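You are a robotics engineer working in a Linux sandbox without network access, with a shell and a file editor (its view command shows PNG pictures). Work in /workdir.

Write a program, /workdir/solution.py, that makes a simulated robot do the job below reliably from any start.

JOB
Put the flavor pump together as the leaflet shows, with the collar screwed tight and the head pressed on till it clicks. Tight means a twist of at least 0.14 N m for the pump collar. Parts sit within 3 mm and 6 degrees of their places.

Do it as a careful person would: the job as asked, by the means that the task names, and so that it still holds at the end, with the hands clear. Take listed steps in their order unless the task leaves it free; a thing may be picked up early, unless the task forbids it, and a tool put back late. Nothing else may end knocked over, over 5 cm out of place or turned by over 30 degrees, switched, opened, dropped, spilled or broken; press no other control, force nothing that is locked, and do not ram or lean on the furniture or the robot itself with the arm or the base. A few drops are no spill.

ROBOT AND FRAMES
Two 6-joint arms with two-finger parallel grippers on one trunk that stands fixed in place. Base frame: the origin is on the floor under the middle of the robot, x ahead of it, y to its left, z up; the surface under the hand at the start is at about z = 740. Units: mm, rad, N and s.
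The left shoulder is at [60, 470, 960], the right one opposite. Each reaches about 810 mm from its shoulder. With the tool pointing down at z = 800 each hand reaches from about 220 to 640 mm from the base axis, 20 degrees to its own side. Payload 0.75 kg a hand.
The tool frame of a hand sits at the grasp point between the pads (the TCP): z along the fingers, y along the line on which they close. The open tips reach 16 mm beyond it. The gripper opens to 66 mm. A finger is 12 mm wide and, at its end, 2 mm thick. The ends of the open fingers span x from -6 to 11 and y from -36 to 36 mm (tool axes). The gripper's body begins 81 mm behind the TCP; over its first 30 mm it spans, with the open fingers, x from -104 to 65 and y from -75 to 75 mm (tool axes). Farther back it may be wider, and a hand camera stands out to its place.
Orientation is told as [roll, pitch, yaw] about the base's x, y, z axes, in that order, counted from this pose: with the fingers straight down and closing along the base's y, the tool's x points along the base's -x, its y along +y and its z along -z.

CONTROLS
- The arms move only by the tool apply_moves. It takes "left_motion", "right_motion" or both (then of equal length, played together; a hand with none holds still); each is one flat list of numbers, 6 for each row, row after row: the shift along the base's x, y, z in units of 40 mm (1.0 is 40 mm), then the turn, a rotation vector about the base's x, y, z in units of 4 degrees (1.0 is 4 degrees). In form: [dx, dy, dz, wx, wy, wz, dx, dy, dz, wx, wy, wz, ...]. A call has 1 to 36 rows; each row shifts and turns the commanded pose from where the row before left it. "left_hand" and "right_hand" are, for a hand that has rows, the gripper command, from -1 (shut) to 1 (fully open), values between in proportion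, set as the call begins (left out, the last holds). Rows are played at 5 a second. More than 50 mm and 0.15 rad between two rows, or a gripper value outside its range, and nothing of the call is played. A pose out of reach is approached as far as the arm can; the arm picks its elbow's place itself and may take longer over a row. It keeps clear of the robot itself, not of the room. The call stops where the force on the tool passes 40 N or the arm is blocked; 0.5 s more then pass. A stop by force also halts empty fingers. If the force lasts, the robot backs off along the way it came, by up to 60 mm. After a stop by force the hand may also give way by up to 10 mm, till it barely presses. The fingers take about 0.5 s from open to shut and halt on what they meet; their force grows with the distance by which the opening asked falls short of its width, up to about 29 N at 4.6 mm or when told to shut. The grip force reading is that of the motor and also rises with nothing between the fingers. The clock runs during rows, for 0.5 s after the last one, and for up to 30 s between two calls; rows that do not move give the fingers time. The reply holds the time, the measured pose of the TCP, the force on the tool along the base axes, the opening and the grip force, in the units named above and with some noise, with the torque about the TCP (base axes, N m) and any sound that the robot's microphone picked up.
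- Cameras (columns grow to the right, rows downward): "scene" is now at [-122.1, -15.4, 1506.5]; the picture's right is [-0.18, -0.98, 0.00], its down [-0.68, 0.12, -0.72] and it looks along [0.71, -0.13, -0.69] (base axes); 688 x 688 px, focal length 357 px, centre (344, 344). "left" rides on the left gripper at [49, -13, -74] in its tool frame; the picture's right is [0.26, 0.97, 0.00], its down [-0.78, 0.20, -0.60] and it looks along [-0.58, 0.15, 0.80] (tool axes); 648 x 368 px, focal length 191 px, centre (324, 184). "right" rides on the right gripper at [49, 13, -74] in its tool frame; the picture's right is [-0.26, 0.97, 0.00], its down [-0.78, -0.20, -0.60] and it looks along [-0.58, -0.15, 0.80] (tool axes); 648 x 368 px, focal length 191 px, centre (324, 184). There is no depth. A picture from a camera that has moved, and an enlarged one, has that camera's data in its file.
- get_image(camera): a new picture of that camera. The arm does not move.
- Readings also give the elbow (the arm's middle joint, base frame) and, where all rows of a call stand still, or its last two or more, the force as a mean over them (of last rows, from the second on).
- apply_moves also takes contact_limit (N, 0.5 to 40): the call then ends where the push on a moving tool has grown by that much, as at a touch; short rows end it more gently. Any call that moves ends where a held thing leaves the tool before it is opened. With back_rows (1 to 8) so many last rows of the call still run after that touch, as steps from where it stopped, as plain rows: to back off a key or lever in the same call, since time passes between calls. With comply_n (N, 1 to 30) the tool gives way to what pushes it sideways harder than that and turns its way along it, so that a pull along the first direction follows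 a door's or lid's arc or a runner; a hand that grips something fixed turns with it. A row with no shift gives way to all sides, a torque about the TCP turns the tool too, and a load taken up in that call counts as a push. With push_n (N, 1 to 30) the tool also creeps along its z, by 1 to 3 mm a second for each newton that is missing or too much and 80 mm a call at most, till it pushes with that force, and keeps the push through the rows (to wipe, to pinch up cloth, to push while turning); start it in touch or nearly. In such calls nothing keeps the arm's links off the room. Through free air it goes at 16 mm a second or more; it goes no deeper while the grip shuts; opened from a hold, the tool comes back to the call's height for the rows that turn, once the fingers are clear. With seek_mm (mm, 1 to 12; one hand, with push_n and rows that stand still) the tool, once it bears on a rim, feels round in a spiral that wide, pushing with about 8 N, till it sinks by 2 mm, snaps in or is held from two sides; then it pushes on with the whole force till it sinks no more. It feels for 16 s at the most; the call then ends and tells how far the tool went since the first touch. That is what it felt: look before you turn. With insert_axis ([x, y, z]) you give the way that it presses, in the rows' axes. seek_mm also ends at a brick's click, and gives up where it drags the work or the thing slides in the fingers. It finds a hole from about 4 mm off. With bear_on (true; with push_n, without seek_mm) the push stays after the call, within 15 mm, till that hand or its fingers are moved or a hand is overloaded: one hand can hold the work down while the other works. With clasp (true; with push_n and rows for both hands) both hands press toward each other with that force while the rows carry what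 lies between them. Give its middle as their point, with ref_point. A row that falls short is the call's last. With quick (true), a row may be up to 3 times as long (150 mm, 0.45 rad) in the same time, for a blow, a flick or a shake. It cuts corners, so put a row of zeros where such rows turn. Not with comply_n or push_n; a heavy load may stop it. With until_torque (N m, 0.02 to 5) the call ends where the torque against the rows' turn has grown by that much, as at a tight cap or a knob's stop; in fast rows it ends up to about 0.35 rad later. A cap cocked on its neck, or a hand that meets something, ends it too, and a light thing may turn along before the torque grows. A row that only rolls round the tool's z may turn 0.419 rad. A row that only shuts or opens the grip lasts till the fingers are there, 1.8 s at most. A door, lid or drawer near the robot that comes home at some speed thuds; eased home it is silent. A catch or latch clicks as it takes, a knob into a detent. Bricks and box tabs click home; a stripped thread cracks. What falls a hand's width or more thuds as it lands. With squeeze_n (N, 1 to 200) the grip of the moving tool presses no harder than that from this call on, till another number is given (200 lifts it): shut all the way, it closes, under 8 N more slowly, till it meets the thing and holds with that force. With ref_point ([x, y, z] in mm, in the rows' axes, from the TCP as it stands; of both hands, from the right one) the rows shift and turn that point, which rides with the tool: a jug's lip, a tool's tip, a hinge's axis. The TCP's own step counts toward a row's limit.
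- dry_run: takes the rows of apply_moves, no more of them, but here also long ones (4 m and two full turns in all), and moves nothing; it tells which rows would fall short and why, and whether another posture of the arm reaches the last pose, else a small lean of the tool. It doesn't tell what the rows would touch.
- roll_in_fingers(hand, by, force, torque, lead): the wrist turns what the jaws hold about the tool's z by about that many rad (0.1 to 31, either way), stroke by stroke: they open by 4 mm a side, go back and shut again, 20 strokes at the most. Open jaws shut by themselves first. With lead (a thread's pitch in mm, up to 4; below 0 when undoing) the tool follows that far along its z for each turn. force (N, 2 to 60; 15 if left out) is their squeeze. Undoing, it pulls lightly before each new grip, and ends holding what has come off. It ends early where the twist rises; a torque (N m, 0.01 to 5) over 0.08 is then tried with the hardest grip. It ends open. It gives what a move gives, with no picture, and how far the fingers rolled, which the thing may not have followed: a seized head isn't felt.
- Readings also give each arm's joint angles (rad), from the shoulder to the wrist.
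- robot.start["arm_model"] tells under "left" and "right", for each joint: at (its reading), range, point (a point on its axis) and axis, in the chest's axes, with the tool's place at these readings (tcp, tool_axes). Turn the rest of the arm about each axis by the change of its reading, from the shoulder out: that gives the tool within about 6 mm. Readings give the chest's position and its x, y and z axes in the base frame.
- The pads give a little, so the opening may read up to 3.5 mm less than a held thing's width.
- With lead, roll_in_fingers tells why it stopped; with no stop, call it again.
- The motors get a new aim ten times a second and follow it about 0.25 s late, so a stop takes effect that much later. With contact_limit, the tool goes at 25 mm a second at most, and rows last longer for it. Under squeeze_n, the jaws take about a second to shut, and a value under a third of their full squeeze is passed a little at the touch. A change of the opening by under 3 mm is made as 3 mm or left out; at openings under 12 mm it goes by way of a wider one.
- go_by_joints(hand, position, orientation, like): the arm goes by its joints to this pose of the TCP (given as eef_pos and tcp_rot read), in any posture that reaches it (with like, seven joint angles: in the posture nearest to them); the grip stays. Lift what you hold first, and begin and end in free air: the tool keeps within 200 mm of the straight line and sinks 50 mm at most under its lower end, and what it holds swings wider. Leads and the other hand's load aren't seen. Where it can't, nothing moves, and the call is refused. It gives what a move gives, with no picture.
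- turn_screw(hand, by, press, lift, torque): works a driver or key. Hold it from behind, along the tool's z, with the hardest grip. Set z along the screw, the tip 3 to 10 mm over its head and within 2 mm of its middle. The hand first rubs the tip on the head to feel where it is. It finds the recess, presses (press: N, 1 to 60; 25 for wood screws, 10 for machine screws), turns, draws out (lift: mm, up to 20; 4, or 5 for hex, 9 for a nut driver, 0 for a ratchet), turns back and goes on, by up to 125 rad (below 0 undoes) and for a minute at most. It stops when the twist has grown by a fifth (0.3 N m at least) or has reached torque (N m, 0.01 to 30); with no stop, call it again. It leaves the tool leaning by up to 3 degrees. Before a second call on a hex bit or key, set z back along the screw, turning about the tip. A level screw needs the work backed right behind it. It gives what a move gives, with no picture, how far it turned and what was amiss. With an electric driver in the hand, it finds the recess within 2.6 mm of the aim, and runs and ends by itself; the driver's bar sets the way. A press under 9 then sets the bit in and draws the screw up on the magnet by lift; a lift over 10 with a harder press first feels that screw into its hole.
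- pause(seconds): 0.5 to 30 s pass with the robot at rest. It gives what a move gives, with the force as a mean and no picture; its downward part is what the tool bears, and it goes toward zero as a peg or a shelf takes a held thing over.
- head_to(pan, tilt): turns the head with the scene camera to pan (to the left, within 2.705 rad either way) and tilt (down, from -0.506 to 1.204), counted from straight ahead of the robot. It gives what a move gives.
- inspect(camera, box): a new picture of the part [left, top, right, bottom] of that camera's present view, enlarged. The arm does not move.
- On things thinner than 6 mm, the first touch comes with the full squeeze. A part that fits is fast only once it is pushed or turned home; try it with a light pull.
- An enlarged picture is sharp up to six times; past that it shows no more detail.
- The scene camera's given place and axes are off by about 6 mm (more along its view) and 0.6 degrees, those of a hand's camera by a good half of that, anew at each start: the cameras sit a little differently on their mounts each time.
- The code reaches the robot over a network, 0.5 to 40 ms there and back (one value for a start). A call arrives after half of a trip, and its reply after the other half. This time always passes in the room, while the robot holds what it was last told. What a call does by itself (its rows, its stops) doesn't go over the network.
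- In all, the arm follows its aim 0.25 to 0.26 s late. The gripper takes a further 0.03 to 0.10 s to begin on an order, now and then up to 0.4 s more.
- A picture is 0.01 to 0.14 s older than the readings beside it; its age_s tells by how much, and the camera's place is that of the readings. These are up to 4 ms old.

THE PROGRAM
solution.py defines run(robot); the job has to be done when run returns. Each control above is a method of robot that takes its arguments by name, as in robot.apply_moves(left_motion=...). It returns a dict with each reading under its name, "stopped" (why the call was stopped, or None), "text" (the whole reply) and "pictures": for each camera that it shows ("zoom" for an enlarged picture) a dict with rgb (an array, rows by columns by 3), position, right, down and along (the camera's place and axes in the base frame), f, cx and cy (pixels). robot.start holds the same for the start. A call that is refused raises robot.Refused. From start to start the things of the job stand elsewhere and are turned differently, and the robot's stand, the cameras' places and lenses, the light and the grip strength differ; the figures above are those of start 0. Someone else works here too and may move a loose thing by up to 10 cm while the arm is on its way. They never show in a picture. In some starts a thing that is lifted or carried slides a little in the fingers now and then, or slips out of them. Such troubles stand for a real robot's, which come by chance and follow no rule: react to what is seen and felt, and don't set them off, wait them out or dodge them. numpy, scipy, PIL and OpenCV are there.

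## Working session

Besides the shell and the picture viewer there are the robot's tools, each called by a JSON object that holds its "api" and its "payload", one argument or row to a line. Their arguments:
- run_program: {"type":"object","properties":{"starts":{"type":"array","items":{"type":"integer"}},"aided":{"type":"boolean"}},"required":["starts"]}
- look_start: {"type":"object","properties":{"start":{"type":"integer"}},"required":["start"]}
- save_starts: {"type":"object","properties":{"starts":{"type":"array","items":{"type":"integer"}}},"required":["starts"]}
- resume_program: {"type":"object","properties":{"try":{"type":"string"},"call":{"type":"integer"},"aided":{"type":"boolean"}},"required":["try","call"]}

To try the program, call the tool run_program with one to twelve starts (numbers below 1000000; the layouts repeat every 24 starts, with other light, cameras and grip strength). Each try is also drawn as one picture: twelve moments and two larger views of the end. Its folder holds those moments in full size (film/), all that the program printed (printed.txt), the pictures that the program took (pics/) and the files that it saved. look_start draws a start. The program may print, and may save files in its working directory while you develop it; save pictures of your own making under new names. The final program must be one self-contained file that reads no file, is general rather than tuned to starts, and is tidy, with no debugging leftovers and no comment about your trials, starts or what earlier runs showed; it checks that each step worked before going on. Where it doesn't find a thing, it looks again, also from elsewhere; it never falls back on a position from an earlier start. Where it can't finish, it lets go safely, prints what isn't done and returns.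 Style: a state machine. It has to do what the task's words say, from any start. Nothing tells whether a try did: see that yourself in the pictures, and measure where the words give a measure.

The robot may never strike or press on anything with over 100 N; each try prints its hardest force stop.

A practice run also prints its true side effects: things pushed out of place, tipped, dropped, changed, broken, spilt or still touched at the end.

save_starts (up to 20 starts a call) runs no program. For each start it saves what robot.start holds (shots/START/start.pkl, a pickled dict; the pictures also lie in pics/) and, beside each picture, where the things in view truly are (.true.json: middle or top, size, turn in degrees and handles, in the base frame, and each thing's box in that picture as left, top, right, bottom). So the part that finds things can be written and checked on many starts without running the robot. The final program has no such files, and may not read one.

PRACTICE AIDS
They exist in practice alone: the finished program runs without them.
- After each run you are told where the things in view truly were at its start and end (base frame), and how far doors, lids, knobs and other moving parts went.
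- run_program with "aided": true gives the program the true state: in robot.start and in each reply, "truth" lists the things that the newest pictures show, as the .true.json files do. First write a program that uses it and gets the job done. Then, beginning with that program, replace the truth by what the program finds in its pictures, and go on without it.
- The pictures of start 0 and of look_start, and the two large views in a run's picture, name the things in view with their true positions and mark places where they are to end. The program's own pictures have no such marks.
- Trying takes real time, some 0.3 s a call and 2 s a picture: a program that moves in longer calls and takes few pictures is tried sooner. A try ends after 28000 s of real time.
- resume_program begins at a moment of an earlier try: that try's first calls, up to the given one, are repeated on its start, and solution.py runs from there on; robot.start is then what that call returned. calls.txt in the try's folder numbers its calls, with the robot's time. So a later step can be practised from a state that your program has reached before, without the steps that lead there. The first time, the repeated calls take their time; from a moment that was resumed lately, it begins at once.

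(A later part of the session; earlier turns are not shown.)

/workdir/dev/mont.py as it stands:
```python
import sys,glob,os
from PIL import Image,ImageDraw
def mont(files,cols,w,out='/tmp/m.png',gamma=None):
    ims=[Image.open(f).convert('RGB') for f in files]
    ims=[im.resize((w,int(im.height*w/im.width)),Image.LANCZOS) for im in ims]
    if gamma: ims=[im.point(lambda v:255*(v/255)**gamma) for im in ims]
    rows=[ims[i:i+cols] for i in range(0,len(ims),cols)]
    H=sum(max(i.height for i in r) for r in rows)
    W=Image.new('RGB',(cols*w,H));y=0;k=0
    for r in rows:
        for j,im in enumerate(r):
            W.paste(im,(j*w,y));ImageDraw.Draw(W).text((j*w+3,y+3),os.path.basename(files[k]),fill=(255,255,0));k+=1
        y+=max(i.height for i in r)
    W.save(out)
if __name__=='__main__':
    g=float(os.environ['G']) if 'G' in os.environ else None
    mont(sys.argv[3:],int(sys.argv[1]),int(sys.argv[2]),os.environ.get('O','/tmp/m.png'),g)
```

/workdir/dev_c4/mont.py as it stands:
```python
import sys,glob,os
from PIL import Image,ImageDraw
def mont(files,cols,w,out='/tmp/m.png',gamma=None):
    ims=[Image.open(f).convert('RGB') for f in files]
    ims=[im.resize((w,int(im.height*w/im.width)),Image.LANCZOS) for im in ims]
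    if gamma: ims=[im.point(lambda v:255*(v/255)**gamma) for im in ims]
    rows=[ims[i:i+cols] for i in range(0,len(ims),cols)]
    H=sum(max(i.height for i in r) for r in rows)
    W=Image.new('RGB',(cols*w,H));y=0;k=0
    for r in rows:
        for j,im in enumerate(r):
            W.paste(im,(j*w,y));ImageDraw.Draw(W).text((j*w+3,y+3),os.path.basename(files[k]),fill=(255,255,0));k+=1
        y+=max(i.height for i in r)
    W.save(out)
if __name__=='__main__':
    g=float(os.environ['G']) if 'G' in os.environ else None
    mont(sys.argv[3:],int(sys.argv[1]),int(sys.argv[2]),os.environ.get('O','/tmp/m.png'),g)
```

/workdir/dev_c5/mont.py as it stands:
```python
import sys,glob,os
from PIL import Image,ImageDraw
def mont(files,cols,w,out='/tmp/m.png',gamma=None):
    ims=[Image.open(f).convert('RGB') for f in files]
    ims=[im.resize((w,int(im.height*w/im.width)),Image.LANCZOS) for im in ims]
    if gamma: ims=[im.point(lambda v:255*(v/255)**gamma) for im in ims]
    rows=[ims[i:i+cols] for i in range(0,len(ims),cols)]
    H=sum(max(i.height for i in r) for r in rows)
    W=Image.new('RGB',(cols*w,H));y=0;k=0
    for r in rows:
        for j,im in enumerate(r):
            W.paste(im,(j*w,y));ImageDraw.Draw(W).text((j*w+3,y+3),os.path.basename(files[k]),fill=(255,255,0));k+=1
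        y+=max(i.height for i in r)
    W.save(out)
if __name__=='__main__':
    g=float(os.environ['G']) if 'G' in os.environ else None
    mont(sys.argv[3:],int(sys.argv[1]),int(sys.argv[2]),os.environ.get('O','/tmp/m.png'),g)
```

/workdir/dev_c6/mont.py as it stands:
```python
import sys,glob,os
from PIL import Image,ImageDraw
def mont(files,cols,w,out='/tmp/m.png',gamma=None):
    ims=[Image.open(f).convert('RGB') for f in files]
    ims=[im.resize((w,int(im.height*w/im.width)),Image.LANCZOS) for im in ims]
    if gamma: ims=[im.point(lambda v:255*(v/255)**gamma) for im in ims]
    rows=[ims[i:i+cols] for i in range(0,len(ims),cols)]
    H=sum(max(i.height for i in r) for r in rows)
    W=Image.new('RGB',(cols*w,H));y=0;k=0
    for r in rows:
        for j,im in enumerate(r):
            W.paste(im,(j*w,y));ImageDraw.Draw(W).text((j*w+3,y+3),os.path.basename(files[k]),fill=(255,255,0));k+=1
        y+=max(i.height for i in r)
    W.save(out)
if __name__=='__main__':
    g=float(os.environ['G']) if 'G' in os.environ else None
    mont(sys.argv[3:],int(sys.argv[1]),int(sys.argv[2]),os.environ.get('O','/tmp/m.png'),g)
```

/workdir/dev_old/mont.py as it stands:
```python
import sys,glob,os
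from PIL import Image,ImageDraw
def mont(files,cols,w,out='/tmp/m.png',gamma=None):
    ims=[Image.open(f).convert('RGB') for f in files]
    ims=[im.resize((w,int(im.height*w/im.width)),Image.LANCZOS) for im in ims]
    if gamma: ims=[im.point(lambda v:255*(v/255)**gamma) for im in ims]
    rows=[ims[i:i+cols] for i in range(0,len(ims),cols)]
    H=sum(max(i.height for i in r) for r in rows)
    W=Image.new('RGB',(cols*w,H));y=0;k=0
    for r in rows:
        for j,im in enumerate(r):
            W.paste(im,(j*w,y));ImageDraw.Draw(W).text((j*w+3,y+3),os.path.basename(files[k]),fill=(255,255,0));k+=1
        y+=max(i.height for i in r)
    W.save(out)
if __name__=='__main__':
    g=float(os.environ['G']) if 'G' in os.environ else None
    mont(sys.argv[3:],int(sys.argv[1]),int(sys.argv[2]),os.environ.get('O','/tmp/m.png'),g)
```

{"api": "run_program", "payload": {
  "starts": [144,145,146,147,149,152,153,154,155,156],
  "aided": true
}}

```text
start 144: the program ran to its end; ended at 801 s after 389 calls; force stops 0; side effects: none; picture: runs/033_start144/film.png
truly, at the start (base frame, mm): pump stand middle [537.0, 1.0, 755.0], turned -89.0 degrees; square pump jar middle [621.0, 121.0, 792.0], turned -82.0 degrees; pump barrel middle [565.0, -218.0, 801.0], turned -62.0 degrees; return spring middle [589.0, -262.0, 781.0], turned -62.0 degrees; pump plunger middle [610.0, -302.0, 800.0], turned -62.0 degrees; dose ring middle [406.0, -75.0, 747.0], turned -78.0 degrees; dosing cup middle [458.0, 155.0, 766.0], turned -104.0 degrees; pump collar middle [538.0, 179.0, 757.0], turned -117.0 degrees; pump head middle [383.0, -293.0, 754.0], turned -10.0 degrees; drying block middle [598.0, -280.0, 757.0], turned -62.0 degrees
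truly, at the end (base frame, mm): pump stand middle [537.0, 1.0, 755.0], turned -89.0 degrees; square pump jar middle [578.0, 3.0, 800.0], turned 1.0 degrees; pump barrel middle [568.0, -226.0, 801.0], turned -64.0 degrees; return spring middle [592.0, -271.0, 781.0], turned -74.0 degrees; pump plunger middle [613.0, -310.0, 800.0], turned -62.0 degrees; dose ring middle [406.0, -75.0, 747.0], turned -78.0 degrees; dosing cup middle [458.0, 155.0, 766.0], turned -104.0 degrees; pump collar middle [538.0, 179.0, 757.0], turned -117.0 degrees; pump head middle [383.0, -293.0, 754.0], turned -10.0 degrees; hub cap middle [468.0, 445.0, 748.0], turned -90.0 degrees; wing nut middle [463.0, 515.0, 750.0], turned -20.0 degrees; crank grip middle [543.0, 460.0, 760.0], turned -90.0 degrees; wing nut middle [463.0, 590.0, 750.0], turned -70.0 degrees; drying block middle [601.0, -288.0, 757.0], turned -62.0 degrees; churn crank middle [545.0, 562.0, 754.0], turned -85.0 degrees; churn bridge middle [628.0, 515.0, 746.0], turned -93.0 degrees
Setback: dropped on purpose
Setback: dropped on purpose
The pump is put together.

start 145: the program ran to its end; ended at 2993 s after 884 calls; force stops 0; side effects: none; picture: runs/033_start145/film.png
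truly, at the start (base frame, mm): pump stand middle [500.0, -46.0, 755.0], turned -112.0 degrees; square pump jar middle [580.0, 109.0, 792.0], turned -79.0 degrees; pump barrel middle [572.0, -201.0, 801.0], turned -59.0 degrees; return spring middle [598.0, -244.0, 781.0], turned -59.0 degrees; pump plunger middle [621.0, -282.0, 800.0], turned -59.0 degrees; dose ring middle [347.0, -132.0, 747.0], turned -117.0 degrees; dosing cup middle [490.0, 106.0, 766.0], turned -90.0 degrees; pump collar middle [547.0, 199.0, 757.0], turned -126.0 degrees; pump head middle [419.0, -275.0, 754.0], turned 6.0 degrees; drying block middle [608.0, -261.0, 757.0], turned -59.0 degrees
truly, at the end (base frame, mm): pump stand middle [501.0, -46.0, 755.0], turned -112.0 degrees; square pump jar middle [539.0, -62.0, 800.0], turned 69.0 degrees; pump barrel middle [572.0, -201.0, 801.0], turned -59.0 degrees; return spring middle [598.0, -244.0, 781.0], turned -59.0 degrees; pump plunger middle [621.0, -282.0, 800.0], turned -59.0 degrees; dose ring middle [347.0, -132.0, 747.0], turned -117.0 degrees; dosing cup middle [460.0, 105.0, 766.0], turned -89.0 degrees; pump collar middle [547.0, 199.0, 757.0], turned -126.0 degrees; pump head middle [419.0, -275.0, 754.0], turned 6.0 degrees; hub cap middle [468.0, 445.0, 748.0], turned -90.0 degrees; wing nut middle [463.0, 515.0, 750.0], turned -20.0 degrees; crank grip middle [543.0, 460.0, 760.0], turned -90.0 degrees; wing nut middle [463.0, 590.0, 750.0], turned -70.0 degrees; churn crank middle [545.0, 562.0, 754.0], turned -85.0 degrees; drying block middle [608.0, -261.0, 757.0], turned -59.0 degrees; churn bridge middle [628.0, 515.0, 746.0], turned -93.0 degrees
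Setback: dropped on purpose
Setback: the jar isn't in its place
Setback: the jar isn't in its place
Setback: the jar isn't in its place
Setback: the jar isn't in its place
Setback: dropped on purpose
The pump is put together.

start 146: the program ran to its end; ended at 629 s after 240 calls; force stops 0; side effects: none; picture: runs/033_start146/film.png
truly, at the start (base frame, mm): pump stand middle [526.0, -78.0, 755.0], turned -77.0 degrees; square pump jar middle [647.0, 117.0, 792.0], turned -85.0 degrees; pump barrel middle [608.0, -201.0, 801.0], turned -93.0 degrees; return spring middle [605.0, -251.0, 781.0], turned -93.0 degrees; pump plunger middle [602.0, -296.0, 800.0], turned -93.0 degrees; dose ring middle [366.0, -107.0, 747.0], turned -75.0 degrees; dosing cup middle [393.0, 69.0, 766.0], turned -63.0 degrees; pump collar middle [471.0, 122.0, 757.0], turned -104.0 degrees; pump head middle [481.0, -354.0, 754.0], turned -4.0 degrees; drying block middle [604.0, -271.0, 757.0], turned -93.0 degrees
truly, at the end (base frame, mm): pump stand middle [526.0, -78.0, 755.0], turned -77.0 degrees; square pump jar middle [422.0, 95.0, 768.0], turned 135.0 degrees; pump barrel middle [608.0, -201.0, 801.0], turned -93.0 degrees; valve ball middle [600.0, -341.0, 776.0], turned -93.0 degrees; return spring middle [605.0, -251.0, 781.0], turned -93.0 degrees; pump plunger middle [602.0, -296.0, 800.0], turned -93.0 degrees; dose ring middle [366.0, -107.0, 747.0], turned -75.0 degrees; dosing cup middle [393.0, 176.0, 766.0], turned -158.0 degrees; pump collar middle [471.0, 122.0, 757.0], turned -104.0 degrees; pump head middle [481.0, -354.0, 754.0], turned -4.0 degrees; hub cap middle [468.0, 445.0, 748.0], turned -90.0 degrees; wing nut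 middle [463.0, 515.0, 750.0], turned -20.0 degrees; crank grip middle [543.0, 460.0, 760.0], turned -90.0 degrees; wing nut middle [463.0, 590.0, 750.0], turned -70.0 degrees; churn crank middle [545.0, 562.0, 754.0], turned -85.0 degrees; drying block middle [604.0, -271.0, 757.0], turned -93.0 degrees
Setback: dropped on purpose
Setback: dropped on purpose
Setback: no hand can take the jar to its place
Setback: no hand can take the jar to its place
Setback: no hand can take the jar to its place
Setback: no hand can take the jar to its place
Setback: no hand can take the jar to its place
Setback: no hand can take the jar to its place
Not done: jar into the square pocket; barrel into the jar; ball into the barrel; spring into the barrel; plunger into the barrel; collar screwed on; dose ring onto the stem; cup into the round pocket; head pressed on

start 147: the program ran to its end; ended at 947 s after 435 calls; force stops 0; side effects: none; picture: runs/033_start147/film.png
truly, at the start (base frame, mm): pump stand middle [530.0, -44.0, 755.0], turned -124.0 degrees; square pump jar middle [638.0, 116.0, 792.0], turned -91.0 degrees; pump barrel middle [617.0, -198.0, 801.0], turned -103.0 degrees; return spring middle [606.0, -247.0, 781.0], turned -103.0 degrees; pump plunger middle [596.0, -291.0, 800.0], turned -103.0 degrees; dose ring middle [493.0, -231.0, 747.0], turned -59.0 degrees; dosing cup middle [469.0, 156.0, 766.0], turned -65.0 degrees; pump collar middle [562.0, 195.0, 757.0], turned -80.0 degrees; pump head middle [365.0, -222.0, 754.0], turned -17.0 degrees; drying block middle [601.0, -266.0, 757.0], turned -103.0 degrees
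truly, at the end (base frame, mm): pump stand middle [531.0, -43.0, 755.0], turned -124.0 degrees; square pump jar middle [566.0, -67.0, 800.0], turned -124.0 degrees; pump barrel middle [617.0, -198.0, 801.0], turned -103.0 degrees; pump plunger middle [596.0, -291.0, 800.0], turned -103.0 degrees; dose ring middle [493.0, -231.0, 747.0], turned -59.0 degrees; dosing cup middle [469.0, 156.0, 766.0], turned -65.0 degrees; pump collar middle [562.0, 195.0, 757.0], turned -80.0 degrees; pump head middle [365.0, -222.0, 754.0], turned -17.0 degrees; hub cap middle [468.0, 445.0, 748.0], turned -90.0 degrees; wing nut middle [463.0, 515.0, 750.0], turned -20.0 degrees; crank grip middle [543.0, 460.0, 760.0], turned -90.0 degrees; wing nut middle [463.0, 590.0, 750.0], turned -70.0 degrees; churn crank middle [545.0, 562.0, 754.0], turned -85.0 degrees; drying block middle [601.0, -266.0, 757.0], turned -103.0 degrees; churn bridge middle [628.0, 515.0, 746.0], turned -93.0 degrees; churn tub middle [513.0, 750.0, 828.0], turned -90.0 degrees
Setback: dropped on purpose
Setback: dropped on purpose
Setback: the right arm was stopped
The pump is put together.

start 149: the program ran to its end; ended at 624 s after 294 calls; force stops 0; side effects: none; picture: runs/033_start149/film.png
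truly, at the start (base frame, mm): pump stand middle [523.0, -63.0, 755.0], turned -65.0 degrees; square pump jar middle [561.0, 103.0, 792.0], turned -85.0 degrees; pump barrel middle [601.0, -198.0, 801.0], turned -106.0 degrees; return spring middle [587.0, -246.0, 781.0], turned -106.0 degrees; pump plunger middle [574.0, -289.0, 800.0], turned -106.0 degrees; dose ring middle [463.0, -180.0, 747.0], turned -127.0 degrees; dosing cup middle [476.0, 189.0, 766.0], turned -64.0 degrees; pump collar middle [508.0, 266.0, 757.0], turned -116.0 degrees; pump head middle [455.0, -277.0, 754.0], turned -33.0 degrees; drying block middle [581.0, -265.0, 757.0], turned -106.0 degrees
truly, at the end (base frame, mm): pump stand middle [523.0, -64.0, 755.0], turned -66.0 degrees; square pump jar middle [562.0, -47.0, 800.0], turned -66.0 degrees; pump barrel middle [601.0, -198.0, 801.0], turned -106.0 degrees; return spring middle [587.0, -246.0, 781.0], turned -106.0 degrees; pump plunger middle [574.0, -289.0, 800.0], turned -106.0 degrees; dose ring middle [463.0, -180.0, 747.0], turned -127.0 degrees; dosing cup middle [476.0, 189.0, 766.0], turned -64.0 degrees; pump collar middle [508.0, 266.0, 757.0], turned -116.0 degrees; pump head middle [455.0, -277.0, 754.0], turned -33.0 degrees; wing nut middle [463.0, 515.0, 750.0], turned -20.0 degrees; crank grip middle [543.0, 460.0, 760.0], turned -90.0 degrees; wing nut middle [463.0, 590.0, 750.0], turned -70.0 degrees; drying block middle [581.0, -265.0, 757.0], turned -106.0 degrees; churn crank middle [545.0, 562.0, 754.0], turned -85.0 degrees; churn bridge middle [628.0, 515.0, 746.0], turned -93.0 degrees
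Setback: dropped on purpose
Setback: dropped on purpose
The pump is put together.

start 152: the program ran to its end; ended at 872 s after 391 calls; force stops 0; side effects: none; picture: runs/033_start152/film.png
truly, at the start (base frame, mm): pump stand middle [516.0, -19.0, 755.0], turned -119.0 degrees; square pump jar middle [643.0, 123.0, 792.0], turned -62.0 degrees; pump barrel middle [570.0, -224.0, 801.0], turned -68.0 degrees; return spring middle [589.0, -270.0, 781.0], turned -68.0 degrees; pump plunger middle [606.0, -312.0, 800.0], turned -68.0 degrees; dose ring middle [374.0, -106.0, 747.0], turned -90.0 degrees; dosing cup middle [518.0, 143.0, 766.0], turned -108.0 degrees; pump collar middle [547.0, 243.0, 757.0], turned -75.0 degrees; pump head middle [372.0, -303.0, 754.0], turned 10.0 degrees; drying block middle [596.0, -289.0, 757.0], turned -68.0 degrees
truly, at the end (base frame, mm): pump stand middle [516.0, -19.0, 755.0], turned -119.0 degrees; square pump jar middle [553.0, -40.0, 800.0], turned 150.0 degrees; pump barrel middle [570.0, -224.0, 801.0], turned -68.0 degrees; return spring middle [589.0, -270.0, 781.0], turned -68.0 degrees; pump plunger middle [606.0, -312.0, 800.0], turned -68.0 degrees; dose ring middle [374.0, -106.0, 747.0], turned -90.0 degrees; dosing cup middle [450.0, 200.0, 766.0], turned -79.0 degrees; pump collar middle [547.0, 243.0, 757.0], turned -75.0 degrees; pump head middle [372.0, -303.0, 754.0], turned 10.0 degrees; hub cap middle [468.0, 445.0, 748.0], turned -90.0 degrees; wing nut middle [463.0, 515.0, 750.0], turned -20.0 degrees; crank grip middle [543.0, 460.0, 760.0], turned -90.0 degrees; wing nut middle [463.0, 590.0, 750.0], turned -70.0 degrees; drying block middle [596.0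, -289.0, 757.0], turned -68.0 degrees; churn crank middle [545.0, 562.0, 754.0], turned -85.0 degrees; churn bridge middle [628.0, 515.0, 746.0], turned -93.0 degrees
Setback: dropped on purpose
Setback: dropped on purpose
The pump is put together.

start 153: the program ran to its end; ended at 398 s after 210 calls; force stops 0; side effects: none; picture: runs/033_start153/film.png
truly, at the start (base frame, mm): pump stand middle [569.0, -60.0, 755.0], turned -82.0 degrees; square pump jar middle [477.0, 62.0, 792.0], turned -99.0 degrees; pump barrel middle [563.0, -200.0, 801.0], turned -81.0 degrees; return spring middle [570.0, -249.0, 781.0], turned -81.0 degrees; pump plunger middle [577.0, -294.0, 800.0], turned -81.0 degrees; dose ring middle [468.0, -157.0, 747.0], turned -127.0 degrees; dosing cup middle [381.0, 34.0, 766.0], turned -68.0 degrees; pump collar middle [573.0, 93.0, 757.0], turned -125.0 degrees; pump head middle [491.0, -357.0, 754.0], turned 5.0 degrees; drying block middle [573.0, -269.0, 757.0], turned -81.0 degrees
truly, at the end (base frame, mm): pump stand middle [569.0, -60.0, 755.0], turned -82.0 degrees; square pump jar middle [610.0, -54.0, 800.0], turned -83.0 degrees; pump barrel middle [563.0, -200.0, 801.0], turned -81.0 degrees; return spring middle [570.0, -249.0, 781.0], turned -81.0 degrees; pump plunger middle [577.0, -294.0, 800.0], turned -81.0 degrees; dose ring middle [468.0, -157.0, 747.0], turned -127.0 degrees; dosing cup middle [381.0, 34.0, 766.0], turned -68.0 degrees; pump collar middle [573.0, 93.0, 757.0], turned -125.0 degrees; pump head middle [491.0, -357.0, 754.0], turned 5.0 degrees; hub cap middle [468.0, 445.0, 748.0], turned -90.0 degrees; wing nut middle [463.0, 515.0, 750.0], turned -20.0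 degrees; crank grip middle [543.0, 460.0, 760.0], turned -90.0 degrees; wing nut middle [463.0, 590.0, 750.0], turned -70.0 degrees; drying block middle [573.0, -269.0, 757.0], turned -81.0 degrees; churn crank middle [545.0, 562.0, 754.0], turned -85.0 degrees; churn bridge middle [628.0, 515.0, 746.0], turned -93.0 degrees
Setback: dropped on purpose
Setback: dropped on purpose
The pump is put together.

start 154: the program ran to its end; ended at 629 s after 324 calls; force stops 0; side effects: none; picture: runs/033_start154/film.png
truly, at the start (base frame, mm): pump stand middle [477.0, -46.0, 755.0], turned -91.0 degrees; square pump jar middle [641.0, 66.0, 792.0], turned -74.0 degrees; pump barrel middle [673.0, -198.0, 801.0], turned -118.0 degrees; return spring middle [649.0, -242.0, 781.0], turned -118.0 degrees; pump plunger middle [629.0, -282.0, 800.0], turned -118.0 degrees; dose ring middle [523.0, -166.0, 747.0], turned -71.0 degrees; dosing cup middle [445.0, 143.0, 766.0], turned -93.0 degrees; pump collar middle [503.0, 237.0, 757.0], turned -114.0 degrees; pump head middle [358.0, -239.0, 754.0], turned -40.0 degrees; drying block middle [640.0, -260.0, 757.0], turned -118.0 degrees
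truly, at the end (base frame, mm): pump stand middle [477.0, -46.0, 755.0], turned -91.0 degrees; square pump jar middle [519.0, -47.0, 800.0], turned 179.0 degrees; pump barrel middle [673.0, -198.0, 801.0], turned -118.0 degrees; valve ball middle [608.0, -322.0, 776.0], turned -118.0 degrees; return spring middle [649.0, -242.0, 781.0], turned -118.0 degrees; pump plunger middle [629.0, -282.0, 800.0], turned -118.0 degrees; dose ring middle [523.0, -166.0, 747.0], turned -71.0 degrees; dosing cup middle [445.0, 143.0, 766.0], turned -93.0 degrees; pump collar middle [503.0, 237.0, 757.0], turned -114.0 degrees; pump head middle [358.0, -239.0, 754.0], turned -40.0 degrees; hub cap middle [468.0, 445.0, 748.0], turned -90.0 degrees; wing nut middle [463.0, 515.0, 750.0], turned -20.0 degrees; crank grip middle [543.0, 460.0, 760.0], turned -90.0 degrees; wing nut middle [463.0, 590.0, 750.0], turned -70.0 degrees; churn crank middle [545.0, 562.0, 754.0], turned -85.0 degrees; churn bridge middle [628.0, 515.0, 746.0], turned -93.0 degrees
Setback: dropped on purpose
Setback: dropped on purpose
The pump is put together.

start 155: the program ran to its end; ended at 728 s after 371 calls; force stops 0; side effects: none; picture: runs/033_start155/film.png
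truly, at the start (base frame, mm): pump stand middle [563.0, -48.0, 755.0], turned -66.0 degrees; square pump jar middle [669.0, 111.0, 792.0], turned -50.0 degrees; pump barrel middle [568.0, -197.0, 801.0], turned -59.0 degrees; return spring middle [594.0, -240.0, 781.0], turned -59.0 degrees; pump plunger middle [617.0, -279.0, 800.0], turned -59.0 degrees; dose ring middle [397.0, -82.0, 747.0], turned -123.0 degrees; dosing cup middle [482.0, 180.0, 766.0], turned -68.0 degrees; pump collar middle [661.0, 208.0, 757.0], turned -76.0 degrees; pump head middle [424.0, -331.0, 754.0], turned -15.0 degrees
truly, at the end (base frame, mm): pump stand middle [565.0, -48.0, 755.0], turned -66.0 degrees; square pump jar middle [602.0, -30.0, 800.0], turned 114.0 degrees; pump barrel middle [568.0, -197.0, 801.0], turned -59.0 degrees; return spring middle [594.0, -240.0, 781.0], turned -59.0 degrees; pump plunger middle [617.0, -279.0, 800.0], turned -59.0 degrees; dose ring middle [397.0, -82.0, 747.0], turned -123.0 degrees; dosing cup middle [482.0, 180.0, 766.0], turned -68.0 degrees; pump collar middle [661.0, 208.0, 757.0], turned -76.0 degrees; pump head middle [424.0, -331.0, 754.0], turned -15.0 degrees; hub cap middle [468.0, 445.0, 748.0], turned -90.0 degrees; wing nut middle [463.0, 515.0, 750.0], turned -20.0 degrees; crank grip middle [543.0, 460.0, 760.0], turned -90.0 degrees; wing nut middle [463.0, 590.0, 750.0], turned -70.0 degrees; churn crank middle [545.0, 562.0, 754.0], turned -85.0 degrees; drying block middle [604.0, -257.0, 757.0], turned -59.0 degrees; churn bridge middle [628.0, 515.0, 746.0], turned -93.0 degrees
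Setback: dropped on purpose
Setback: dropped on purpose
The pump is put together.

start 156: the program ran to its end; ended at 810 s after 373 calls; force stops 0; side effects: none; picture: runs/033_start156/film.png
truly, at the start (base frame, mm): pump stand middle [483.0, -82.0, 755.0], turned -94.0 degrees; square pump jar middle [576.0, 109.0, 792.0], turned -97.0 degrees; pump barrel middle [624.0, -226.0, 801.0], turned -82.0 degrees; return spring middle [631.0, -275.0, 781.0], turned -82.0 degrees; pump plunger middle [638.0, -320.0, 800.0], turned -82.0 degrees; dose ring middle [554.0, -212.0, 747.0], turned -82.0 degrees; dosing cup middle [452.0, 121.0, 766.0], turned -121.0 degrees; pump collar middle [539.0, 216.0, 757.0], turned -69.0 degrees; pump head middle [398.0, -260.0, 754.0], turned 17.0 degrees; drying block middle [634.0, -295.0, 757.0], turned -82.0 degrees
truly, at the end (base frame, mm): pump stand middle [483.0, -82.0, 755.0], turned -94.0 degrees; square pump jar middle [525.0, -85.0, 800.0], turned 176.0 degrees; pump barrel middle [624.0, -226.0, 801.0], turned -82.0 degrees; return spring middle [631.0, -275.0, 781.0], turned -82.0 degrees; pump plunger middle [638.0, -320.0, 800.0], turned -82.0 degrees; dose ring middle [554.0, -212.0, 747.0], turned -82.0 degrees; dosing cup middle [415.0, 121.0, 766.0], turned -113.0 degrees; pump collar middle [539.0, 216.0, 757.0], turned -69.0 degrees; pump head middle [398.0, -260.0, 754.0], turned 17.0 degrees; hub cap middle [468.0, 445.0, 748.0], turned -90.0 degrees; wing nut middle [463.0, 515.0, 750.0], turned -20.0 degrees; crank grip middle [543.0, 460.0, 760.0], turned -90.0 degrees; wing nut middle [463.0, 590.0, 750.0], turned -70.0 degrees; churn crank middle [545.0, 562.0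, 754.0], turned -85.0 degrees; drying block middle [634.0, -295.0, 757.0], turned -82.0 degrees; churn bridge middle [628.0, 515.0, 746.0], turned -93.0 degrees
Setback: dropped on purpose
Setback: dropped on purpose
The pump is put together.
```

```bash
cd /workdir/runs; echo == 145; grep -vE '^ {4}[0-9]' 033_start145/say.txt | cut -c1-170 | head -90
```

```text
== 145
CALIBRATE jar call 2 t 1 cpu 0 MB 128
  calibrated 8 [0.44 0.34 0.18 0.47 0.52 0.29 0.49 0.44] [6.88 1.39] 1.6
SURVEY jar call 28 t 70 cpu 6 MB 247
PICK jar call 31 t 70 cpu 11 MB 247
  plan left 7.69 50.0 100 
  gripped [-1.52  1.29 -3.08] 34.6
INSERT jar call 65 t 119 cpu 12 MB 247
  drop jar 0.58 [558.38  21.84 846.29] 52.2
!! Setback: dropped on purpose
RECOVER jar call 69 t 126 cpu 12 MB 247
SURVEY jar call 72 t 129 cpu 12 MB 247
  made out 2 jar [527.  98. 760.] None []
   truth jar [517.0, 100.0, 768.0] [740.0, 796.0] -179.0 90 @ 86
  made out 3 jar [464.  90. 760.] None []
   truth jar [517.0, 100.0, 768.0] [740.0, 796.0] -179.0 90 @ 96
  made out 4 jar [512. 162. 760.] None []
   truth jar [517.0, 100.0, 768.0] [740.0, 796.0] -179.0 90 @ 106
  made out 5 jar [623. 105. 760.] None []
   truth jar [517.0, 100.0, 768.0] [740.0, 796.0] -179.0 90 @ 116
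  made out 6 jar [579.87 112.4  792.9 ] None []
   truth jar [517.0, 100.0, 768.0] [740.0, 796.0] -179.0 90 @ 126
  made out 7 cup [536.  90. 760.] None []
   truth cup [460.0, 105.0, 766.0] [740.0, 792.0] -89.0 0 @ 136
  made out 8 cup [521. 138. 760.] [458.81 107.73 765.26] [(138, 0, -80, 80)]
   truth cup [460.0, 105.0, 766.0] [740.0, 792.0] -89.0 0 @ 146
  made out 9 jar [532.  87. 760.] None []
   truth jar [517.0, 100.0, 768.0] [740.0, 796.0] -179.0 90 @ 177
  made out 10 jar [ 717. -104.  760.] None []
   truth jar [517.0, 100.0, 768.0] [740.0, 796.0] -179.0 90 @ 188
  made out 11 jar [717.  56. 760.] None []
   truth jar [517.0, 100.0, 768.0] [740.0, 796.0] -179.0 90 @ 199
  made out 12 jar [350. 399. 760.] None []
   truth jar [517.0, 100.0, 768.0] [740.0, 796.0] -179.0 90 @ 210
  made out 13 jar [579.87 112.4  792.9 ] None []
   truth jar [517.0, 100.0, 768.0] [740.0, 796.0] -179.0 90 @ 220
CHECK jar call 220 t 704 cpu 234 MB 299
!! Setback: the jar isn't in its place
   truth jar [517.0, 100.0, 768.0] [740.0, 796.0] -179.0 90 @ 226
RECOVER jar call 226 t 736 cpu 235 MB 299
SURVEY jar call 228 t 738 cpu 235 MB 299
  made out 16 jar [530.  98. 760.] None []
   truth jar [517.0, 100.0, 768.0] [740.0, 796.0] -179.0 90 @ 243
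  made out 17 jar [512. 162. 760.] None []
   truth jar [517.0, 100.0, 768.0] [740.0, 796.0] -179.0 90 @ 253
  made out 18 jar [623. 105. 760.] None []
   truth jar [517.0, 100.0, 768.0] [740.0, 796.0] -179.0 90 @ 263
  made out 19 jar [467.  50. 760.] None []
   truth jar [517.0, 100.0, 768.0] [740.0, 796.0] -179.0 90 @ 273
  made out 20 jar [538.8  -59.66 800.5 ] None []
   truth jar [517.0, 100.0, 768.0] [740.0, 796.0] -179.0 90 @ 284
  made out 21 jar [532.  87. 760.] None []
   truth jar [517.0, 100.0, 768.0] [740.0, 796.0] -179.0 90 @ 316
  made out 22 jar [717. -95. 760.] None []
   truth jar [517.0, 100.0, 768.0] [740.0, 796.0] -179.0 90 @ 327
  made out 23 jar [717.  62. 760.] None []
   truth jar [517.0, 100.0, 768.0] [740.0, 796.0] -179.0 90 @ 338
  made out 24 jar [350. 399. 760.] None []
   truth jar [517.0, 100.0, 768.0] [740.0, 796.0] -179.0 90 @ 349
  made out 25 jar [538.8  -59.66 800.5 ] None []
   truth jar [517.0, 100.0, 768.0] [740.0, 796.0] -179.0 90 @ 360
CHECK jar call 360 t 1282 cpu 491 MB 316
!! Setback: the jar isn't in its place
   truth jar [517.0, 100.0, 768.0] [740.0, 796.0] -179.0 90 @ 366
RECOVER jar call 366 t 1325 cpu 492 MB 316
SURVEY jar call 368 t 1327 cpu 492 MB 316
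  made out 28 jar [530.  98. 760.] None []
   truth jar [517.0, 100.0, 768.0] [740.0, 796.0] -179.0 90 @ 383
  made out 29 jar [512. 162. 760.] None []
   truth jar [517.0, 100.0, 768.0] [740.0, 796.0] -179.0 90 @ 393
  made out 30 jar [623. 105. 760.] None []
   truth jar [517.0, 100.0, 768.0] [740.0, 796.0] -179.0 90 @ 403
  made out 31 jar [467.  50. 760.] None []
   truth jar [517.0, 100.0, 768.0] [740.0, 796.0] -179.0 90 @ 413
  made out 32 jar [538.41 -59.37 801.14] None []
   truth jar [517.0, 100.0, 768.0] [740.0, 796.0] -179.0 90 @ 424
  made out 33 jar [547.  90. 760.] None []
   truth jar [517.0, 100.0, 768.0] [740.0, 796.0] -179.0 90 @ 456
  made out 34 jar [ 717. -101.  760.] None []
   truth jar [517.0, 100.0, 768.0] [740.0, 796.0] -179.0 90 @ 467
  made out 35 jar [717.  50. 760.] None []
   truth jar [517.0, 100.0, 768.0] [740.0, 796.0] -179.0 90 @ 478
  made out 36 jar [350. 399. 760.] None []
   truth jar [517.0, 100.0, 768.0] [740.0, 796.0] -179.0 90 @ 489
  made out 37 jar [538.41 -59.37 801.14] None []
   truth jar [517.0, 100.0, 768.0] [740.0, 796.0] -179.0 90 @ 500
CHECK jar call 500 t 1860 cpu 741 MB 331
!! Setback: the jar isn't in its place
   truth jar [517.0, 100.0, 768.0] [740.0, 796.0] -179.0 90 @ 506
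RECOVER jar call 506 t 1903 cpu 742 MB 331
SURVEY jar call 508 t 1905 cpu 742 MB 331
```

```bash
cd /workdir/runs; echo == 146; grep -vE '^ {4}[0-9]' 033_start146/say.txt | cut -c1-170 | head -40; echo == 147; grep -n -B8 -A6 'was stopped' 033_start147/say.txt | cut -c1-170; echo == 144; grep -E 'drop|made out|truth|plan|found' 033_start144/say.txt | cut -c1-170
```

```text
== 146
CALIBRATE jar call 2 t 1 cpu 0 MB 128
  calibrated 8 [0.19 0.56 0.25 0.23 0.52 0.58 0.57 0.39] [-1.6  -2.53] 1.84
SURVEY jar call 28 t 69 cpu 6 MB 250
PICK jar call 31 t 69 cpu 11 MB 250
  plan left 4.43 45.0 100 [  0.   0.   1. 340.   0. 740.]
  gripped [-0.54  0.17 -1.76] 35.4
SET_DOWN jar call 61 t 116 cpu 14 MB 250
SURVEY jar call 75 t 139 cpu 15 MB 250
PICK jar call 79 t 147 cpu 16 MB 250
  plan right 1.7 35.0 100 
  gripped [0.95 1.09 0.65] 35.4
INSERT jar call 112 t 189 cpu 18 MB 250
  drop jar 0.02 [342.84  -2.54 830.08] 37.26
!! Setback: dropped on purpose
RECOVER jar call 115 t 193 cpu 18 MB 250
SURVEY jar call 119 t 198 cpu 18 MB 250
  made out 5 jar [341.9    0.29 794.93] [341.1   -2.05 791.72] [(165, 0, 150, 31)]
   truth jar [339.0, 3.0, 792.0] [740.0, 845.0] -176.0 0 @ 133
PICK jar call 133 t 229 cpu 37 MB 263
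  plan right 1.76 35.03 100 
  gripped [-0.02  0.45  0.04] 35.4
INSERT jar call 168 t 296 cpu 39 MB 263
  drop jar 0.5 [437.88 -26.27 851.31] 56.79
!! Setback: dropped on purpose
RECOVER jar call 172 t 304 cpu 39 MB 263
SURVEY jar call 175 t 307 cpu 39 MB 263
  made out 8 jar [431.  98. 760.] [425.37  88.97 766.21] [(120, 89, 135, 89)]
   truth jar [422.0, 95.0, 768.0] [740.0, 796.0] 135.0 90 @ 189
  made out 9 jar [425.37  88.97 766.21] [424.64  89.44 766.58] [(139, 89, 135, 89), (94, 89, -45, 89)]
   truth jar [422.0, 95.0, 768.0] [740.0, 796.0] 135.0 90 @ 199
  made out 10 cup [392. 171. 760.] [397.38 171.24 764.95] [(137, 0, -60, 60)]
   truth cup [393.0, 176.0, 766.0] [740.0, 792.0] -158.0 0 @ 209
PICK jar call 209 t 427 cpu 81 MB 263
!! Setback: no hand can take the jar to its place
RECOVER jar call 209 t 427 cpu 129 MB 263
SURVEY jar call 212 t 460 cpu 129 MB 263
PICK jar call 216 t 466 cpu 130 MB 263
!! Setback: no hand can take the jar to its place
RECOVER jar call 216 t 466 cpu 174 MB 263
SURVEY jar call 219 t 500 cpu 174 MB 263
== 147
55-   truth jar [333.0, 122.0, 768.0] [740.0, 796.0] -90.0 90 @ 295
56-PICK jar call 295 t 673 cpu 269 MB 268
57-  plan right 7.04 51.16 55 
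58-    18 jar [0.56] [ 0.7  0.8 -0.6 -0.  -0.9 -0.6]
59-    19 jar [0.54 0.48] [ 0.4 -0.7  1.3 -0.2 -0.4  0. ]
60-  gripped [-0.22 -0.24 -2.59] 55.7
61-INSERT jar call 332 t 739 cpu 271 MB 268
62-  stop right stopped in row 11 (right hand): the held thing left the tool; the commanded pose is now the measured one  [405.85  68.28 825.82] 0.0
63:!! Setback: the right arm was stopped
64-RECOVER jar call 334 t 742 cpu 271 MB 268
65-SURVEY jar call 337 t 745 cpu 271 MB 268
66-  made out 20 jar [428.  98. 760.] [422.44  77.39 767.33] [(112, 88, -85, 1)]
67-   truth jar [424.0, 81.0, 768.0] [740.0, 796.0] -85.0 90 @ 352
68-  made out 21 jar [422.44  77.39 767.33] [423.04  77.2  767.72] [(131, 89, -85, 89)]
69-   truth jar [424.0, 81.0, 768.0] [740.0, 796.0] -85.0 90 @ 362
== 144
  plan left 6.2 50.0 100 
  drop jar 0.8 [583.84  14.38 842.04] 49.02
!! Setback: dropped on purpose
  made out 2 jar [644. -28. 760.] [578.81 -21.46 795.74] [(113, 63, -90, 89)]
   truth jar [579.0, -15.0, 795.0] [747.0, 842.0] -89.0 65 @ 84
  made out 3 jar [578.81 -21.46 795.74] [579.74 -22.84 796.32] [(119, 61, -93, 1)]
   truth jar [579.0, -15.0, 795.0] [747.0, 842.0] -89.0 65 @ 94
  plan right 30.1 56.38 100 [   0.    0.    1.  340. -180.  740.]
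  plan right 6.1 45.0 100 
  drop jar 0.77 [539.58 -70.23 852.97] 52.68
!! Setback: dropped on purpose
  made out 9 jar [ 560. -160.  760.] [ 545.62 -146.8   768.27] [(96, 88, -96, 4)]
   truth jar [548.0, -141.0, 768.0] [740.0, 796.0] 176.0 90 @ 180
  made out 10 jar [ 545.62 -146.8   768.27] [ 544.65 -146.52  769.  ] [(129, 89, -95, 0), (89, 84, 89, 7)]
   truth jar [548.0, -141.0, 768.0] [740.0, 796.0] 176.0 90 @ 190
  plan right 8.09 4.52 55 [   1.      0.      0.    277.5  -120.    768.17]
  made out 14 jar [ 335. -136.  760.] [ 328.84 -117.02  768.42] [(144, 88, 0, 0)]
   truth jar [331.0, -115.0, 768.0] [740.0, 796.0] -89.0 90 @ 246
  made out 15 jar [ 328.84 -117.02  768.42] [ 328.64 -116.66  768.13] [(177, 88, 0, 0)]
   truth jar [331.0, -115.0, 768.0] [740.0, 796.0] -89.0 90 @ 256
  plan right 4.27 43.58 55 [  0.   0.   1. 400.  60. 740.]
  plan right 5.11 45.0 100 
   truth jar [578.0, 3.0, 800.0] [748.0, 853.0] 1.0 0 @ 387
```

```bash
cd /workdir; grep -vE '^ {4}[0-9]' runs/033_start145/say.txt | cut -c1-170 | tail -42 | grep -v 'None \[\]' | uniq | head -40; ls runs/033_start145/v | head -12; python3 dev/mont.py 1 1700 runs/033_start145/v/002_seek.jpg runs/033_start145/v/009_seek.jpg
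```

```text
   truth jar [517.0, 100.0, 768.0] [740.0, 796.0] -179.0 90 @ 641
CHECK jar call 641 t 2429 cpu 976 MB 350
!! Setback: the jar isn't in its place
   truth jar [517.0, 100.0, 768.0] [740.0, 796.0] -179.0 90 @ 647
RECOVER jar call 647 t 2472 cpu 976 MB 350
SURVEY jar call 649 t 2473 cpu 976 MB 350
  made out 52 jar [530.  98. 760.] [516.54 101.94 766.44] [(79, 89, 91, 89)]
   truth jar [517.0, 100.0, 768.0] [740.0, 796.0] -179.0 90 @ 664
  made out 53 jar [516.54 101.94 766.44] [515.66 102.67 767.79] [(95, 89, 91, 88)]
   truth jar [517.0, 100.0, 768.0] [740.0, 796.0] -179.0 90 @ 674
PICK jar call 674 t 2551 cpu 1009 MB 350
  plan left 31.9 24.59 100 
  gripped [-0.34  0.53 -0.39] 35.0
INSERT jar call 712 t 2625 cpu 1070 MB 350
  drop jar 0.63 [543.91  32.03 834.06] 30.02
!! Setback: dropped on purpose
RECOVER jar call 716 t 2634 cpu 1071 MB 350
SURVEY jar call 719 t 2637 cpu 1071 MB 350
  made out 56 jar [587.  98. 760.] [576.1   89.88 766.64] [(90, 89, 82, 88)]
   truth jar [576.0, 87.0, 768.0] [740.0, 796.0] 172.0 90 @ 734
  made out 57 jar [576.1   89.88 766.64] [574.82  90.02 767.46] [(132, 89, 82, 87)]
   truth jar [576.0, 87.0, 768.0] [740.0, 796.0] 172.0 90 @ 744
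PICK jar call 744 t 2712 cpu 1102 MB 350
  plan left 13.99 44.86 55 [ -0.    -1.     0.   330.   292.5  768.61]
  gripped [-1.61  0.22 -1.33] 55.6
SET_DOWN jar call 777 t 2780 cpu 1163 MB 350
SURVEY jar call 791 t 2804 cpu 1164 MB 350
  made out 61 jar [338. 255. 760.] [329.63 240.65 767.63] [(136, 88, -90, 89)]
   truth jar [332.0, 240.0, 768.0] [740.0, 796.0] 0.0 90 @ 804
  made out 62 jar [329.63 240.65 767.63] [329.92 240.64 766.89] [(144, 88, -90, 89)]
   truth jar [332.0, 240.0, 768.0] [740.0, 796.0] 0.0 90 @ 814
PICK jar call 814 t 2876 cpu 1192 MB 350
  plan left 9.83 33.49 55 
  gripped [-0.8   0.38 -0.81] 55.6
INSERT jar call 843 t 2925 cpu 1194 MB 350
  sunk 19.96 [-1.89  1.19] 5.35 55.6
CHECK jar call 876 t 2972 cpu 1197 MB 350
  seated [ 0.3  -0.31  0.92] [ 0.02  0.01 -0.72]
   truth jar [539.0, -62.0, 800.0] [748.0, 853.0] 69.0 0 @ 882
FINISH barrel call 882 t 2981 cpu 1198 MB 350
000_pick_jar.jpg
001_pick_jar.jpg
002_seek.jpg
003_seek.jpg
004_seek.jpg
005_seek.jpg
006_seek.jpg
007_seek.jpg
008_seek.jpg
009_seek.jpg
010_seek.jpg
011_seek.jpg
```

View /tmp/m.png

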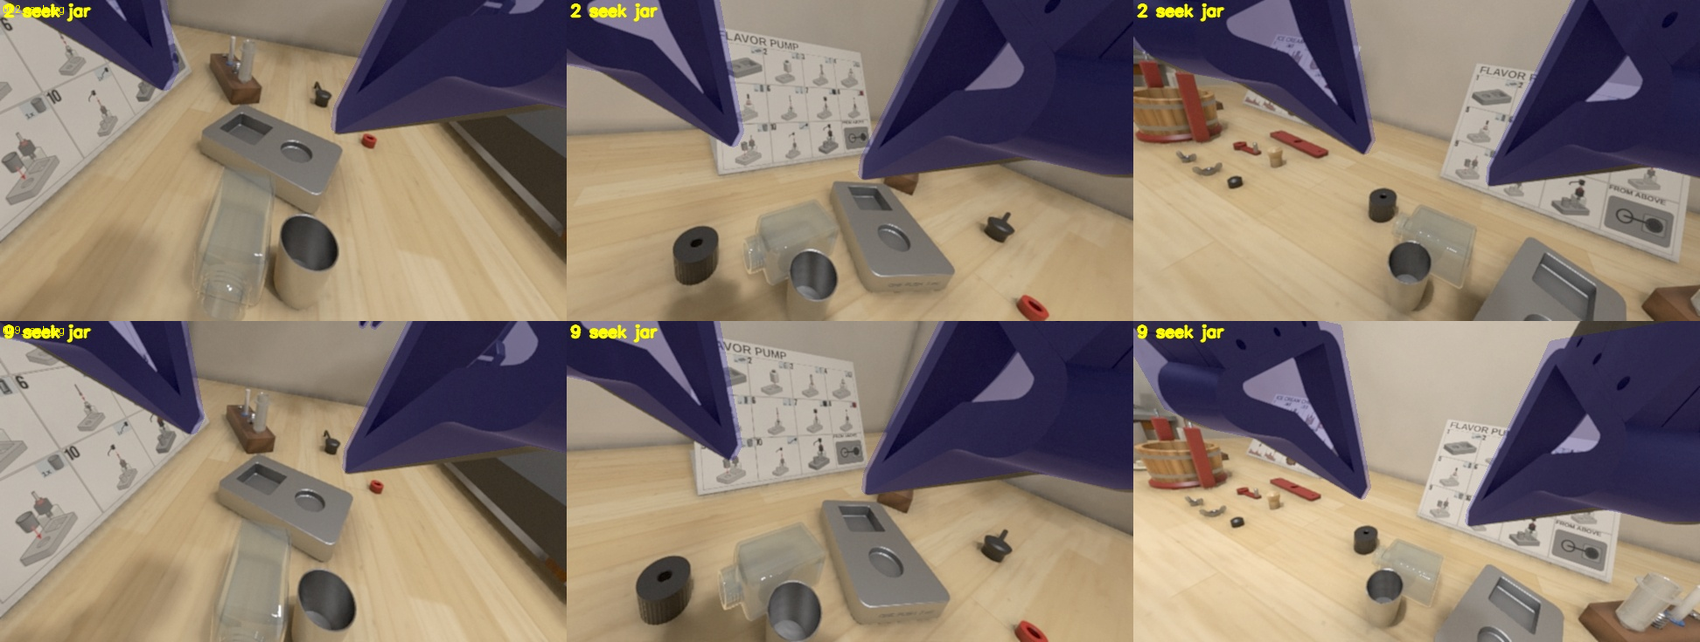

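```bash
cd /workdir/dev; cat t_seek.py; cat t_plan.py; cat t_cal.py
```

```text
exec(open('/workdir/dev/t_cal.py').read())
def cases(pat):
    for d in sorted(glob.glob('/workdir/runs/'+pat)):
        run=os.path.basename(d)
        if not os.path.exists(d+'/log.pkl'): continue
        L=[e for e in loadlog(run)['log'] if e['tag']=='seek']
        for n in sorted({e['n'] for e in L}): yield run,n,[e for e in L if e['n']==n]
def setup(run,es):
    c=cellof(run);e=es[0];t=next(t for t in c.things if t.name==e['name'])
    for o in c.things: o.pose=e['poses'][o.name]
    got=t.pose;t.pose=None;t.home=e['home'];pics=[topic(e) for e in es]
    for p in pics: p.arm=c.arms[0];p.tools={c.arms[0]:p.pose}
    ray=Ray(e['point'],e['slope'] if 'slope' in e else np.array([-122,-15,1506.])-e['point'])
    return c,t,pics,ray,got,e['truth'].get(NAMES[t.name])
def DEV(c,part,pics,ray,found):
    f=sorted(found[1:],key=lambda f:-f[0]);seen=[]
    for m,p in f:
        k=(int(m),int(np.degrees(np.arccos(min(p[2,2],1)))),int(np.degrees(np.arctan2(p[1,2],p[0,2]))),int(np.degrees(np.arctan2(p[2,1],-p[2,0]))%90))
        if not any(abs(k[1]-s[1])+abs(k[2]-s[2])*(k[1]>8)<10 for s in seen): seen.append(k)
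    sh=None if part.pose is None else c.refine(pics,{part:[1e-3]*6},c.arms[0])[part][1]
    cn=None if sh is None else np.array([len(p.outline(part.shape,inv(p.pose)@part.pose)[0]) for p in pics])
    print('  ',None if sh is None else round(np.nansum(sh*cn)/cn.sum(),2),None if part.pose is None else apply(part.pose,part.shape.middle).round(),sh,seen[:2],flush=True)
if __name__=='__main__':
    k,m=int(sys.argv[2]),int(sys.argv[3])
    for i,(run,n,es) in enumerate(cases(sys.argv[1])):
        if i%m!=k or run[-3:]=='120' and n>8 or run[-3:]=='127' and n>31: continue
        c,t,pics,ray,got,u=setup(run,es);print(run[4:],n,t.name,ray.point[:2].round(),u and (u['centre'],u['tilt']),end='');c.make_out(t,pics,ray)
exec(open('/workdir/dev/t_cal.py').read())
def jobat(run,n):
    s=pickle.load(open(f'/workdir/runs/{run}/ck/{n}.pkl','rb'));r=R();r.start={**pickle.load(open(f'/workdir/runs/{run}/start.pkl','rb')),**s['readings']}
    _a=Arm.anchor;Arm.anchor=lambda self:None;job=Job(r);Arm.anchor=_a;c=job.cell
    for a,d,m in zip(c.arms,s['arms'],s['mounts']): a.__dict__.update(d);c.cameras[a].mount=m
    at=lambda l,i:None if i is None else l[i]
    for t,(p,h,b,g) in zip(c.things,s['things']): t.pose,t.holder,t.base,t.grip=p,at(c.arms,h),at(c.things,b),at(t.grips,g)
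    job.steps=job.steps[len(job.steps)-s['left']:];return job
def pics_of(run,ns,c,L=None):
    L=L or loadlog(run);out=[]
    for n in ns:
        e=next(e for e in L['log'] if e.get('n')==n and 'frames' in e);p=topic(e)
        p.tools={a:[x for x in L['plays'] if x['n']<e['call'] and x['side']==a.side][-1]['tool'] for a in c.arms}
        p.arm=min(c.arms,key=lambda a:np.linalg.norm((p.tools[a]@c.cameras[a].mount-p.pose)[:3,3]));out.append(p)
    return out
exec(open('/workdir/dev/dbg.py').read())
def filepic(f):
    j=json.load(open(f[:-4]+'.json'));j=j.get('camera',j)
    return Picture(dict(j,rgb=np.array(Image.open(f).convert('RGB'))))
class R:
    class Refused(Exception): pass
def cellof(run):
    r=R();r.start=pickle.load(open(f'/workdir/runs/{run}/start.pkl','rb'));_a=Arm.anchor;Arm.anchor=lambda s:None;c=Cell(r);Arm.anchor=_a;return c
def calpics(run,k=0):
    L=loadlog(run);calls=[l.split() for l in open(f'/workdir/runs/{run}/calls.txt')];gi=[int(c[0]) for c in calls if c[3]=='get_image'][8*k:8*k+8]
    fs=[f for f in sorted(glob.glob(f'/workdir/runs/{run}/pics/*.png')) if re.search('_(left|right)',f) and '000_' not in f][8*k:8*k+8];out=[]
    for n,f in zip(gi,fs):
        p=filepic(f);pl=[x for x in L['plays'] if x['n']<n][-1];p.joints=pl['q'];p.side=pl['side'];assert p.side in f;out.append(p)
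    return out
```

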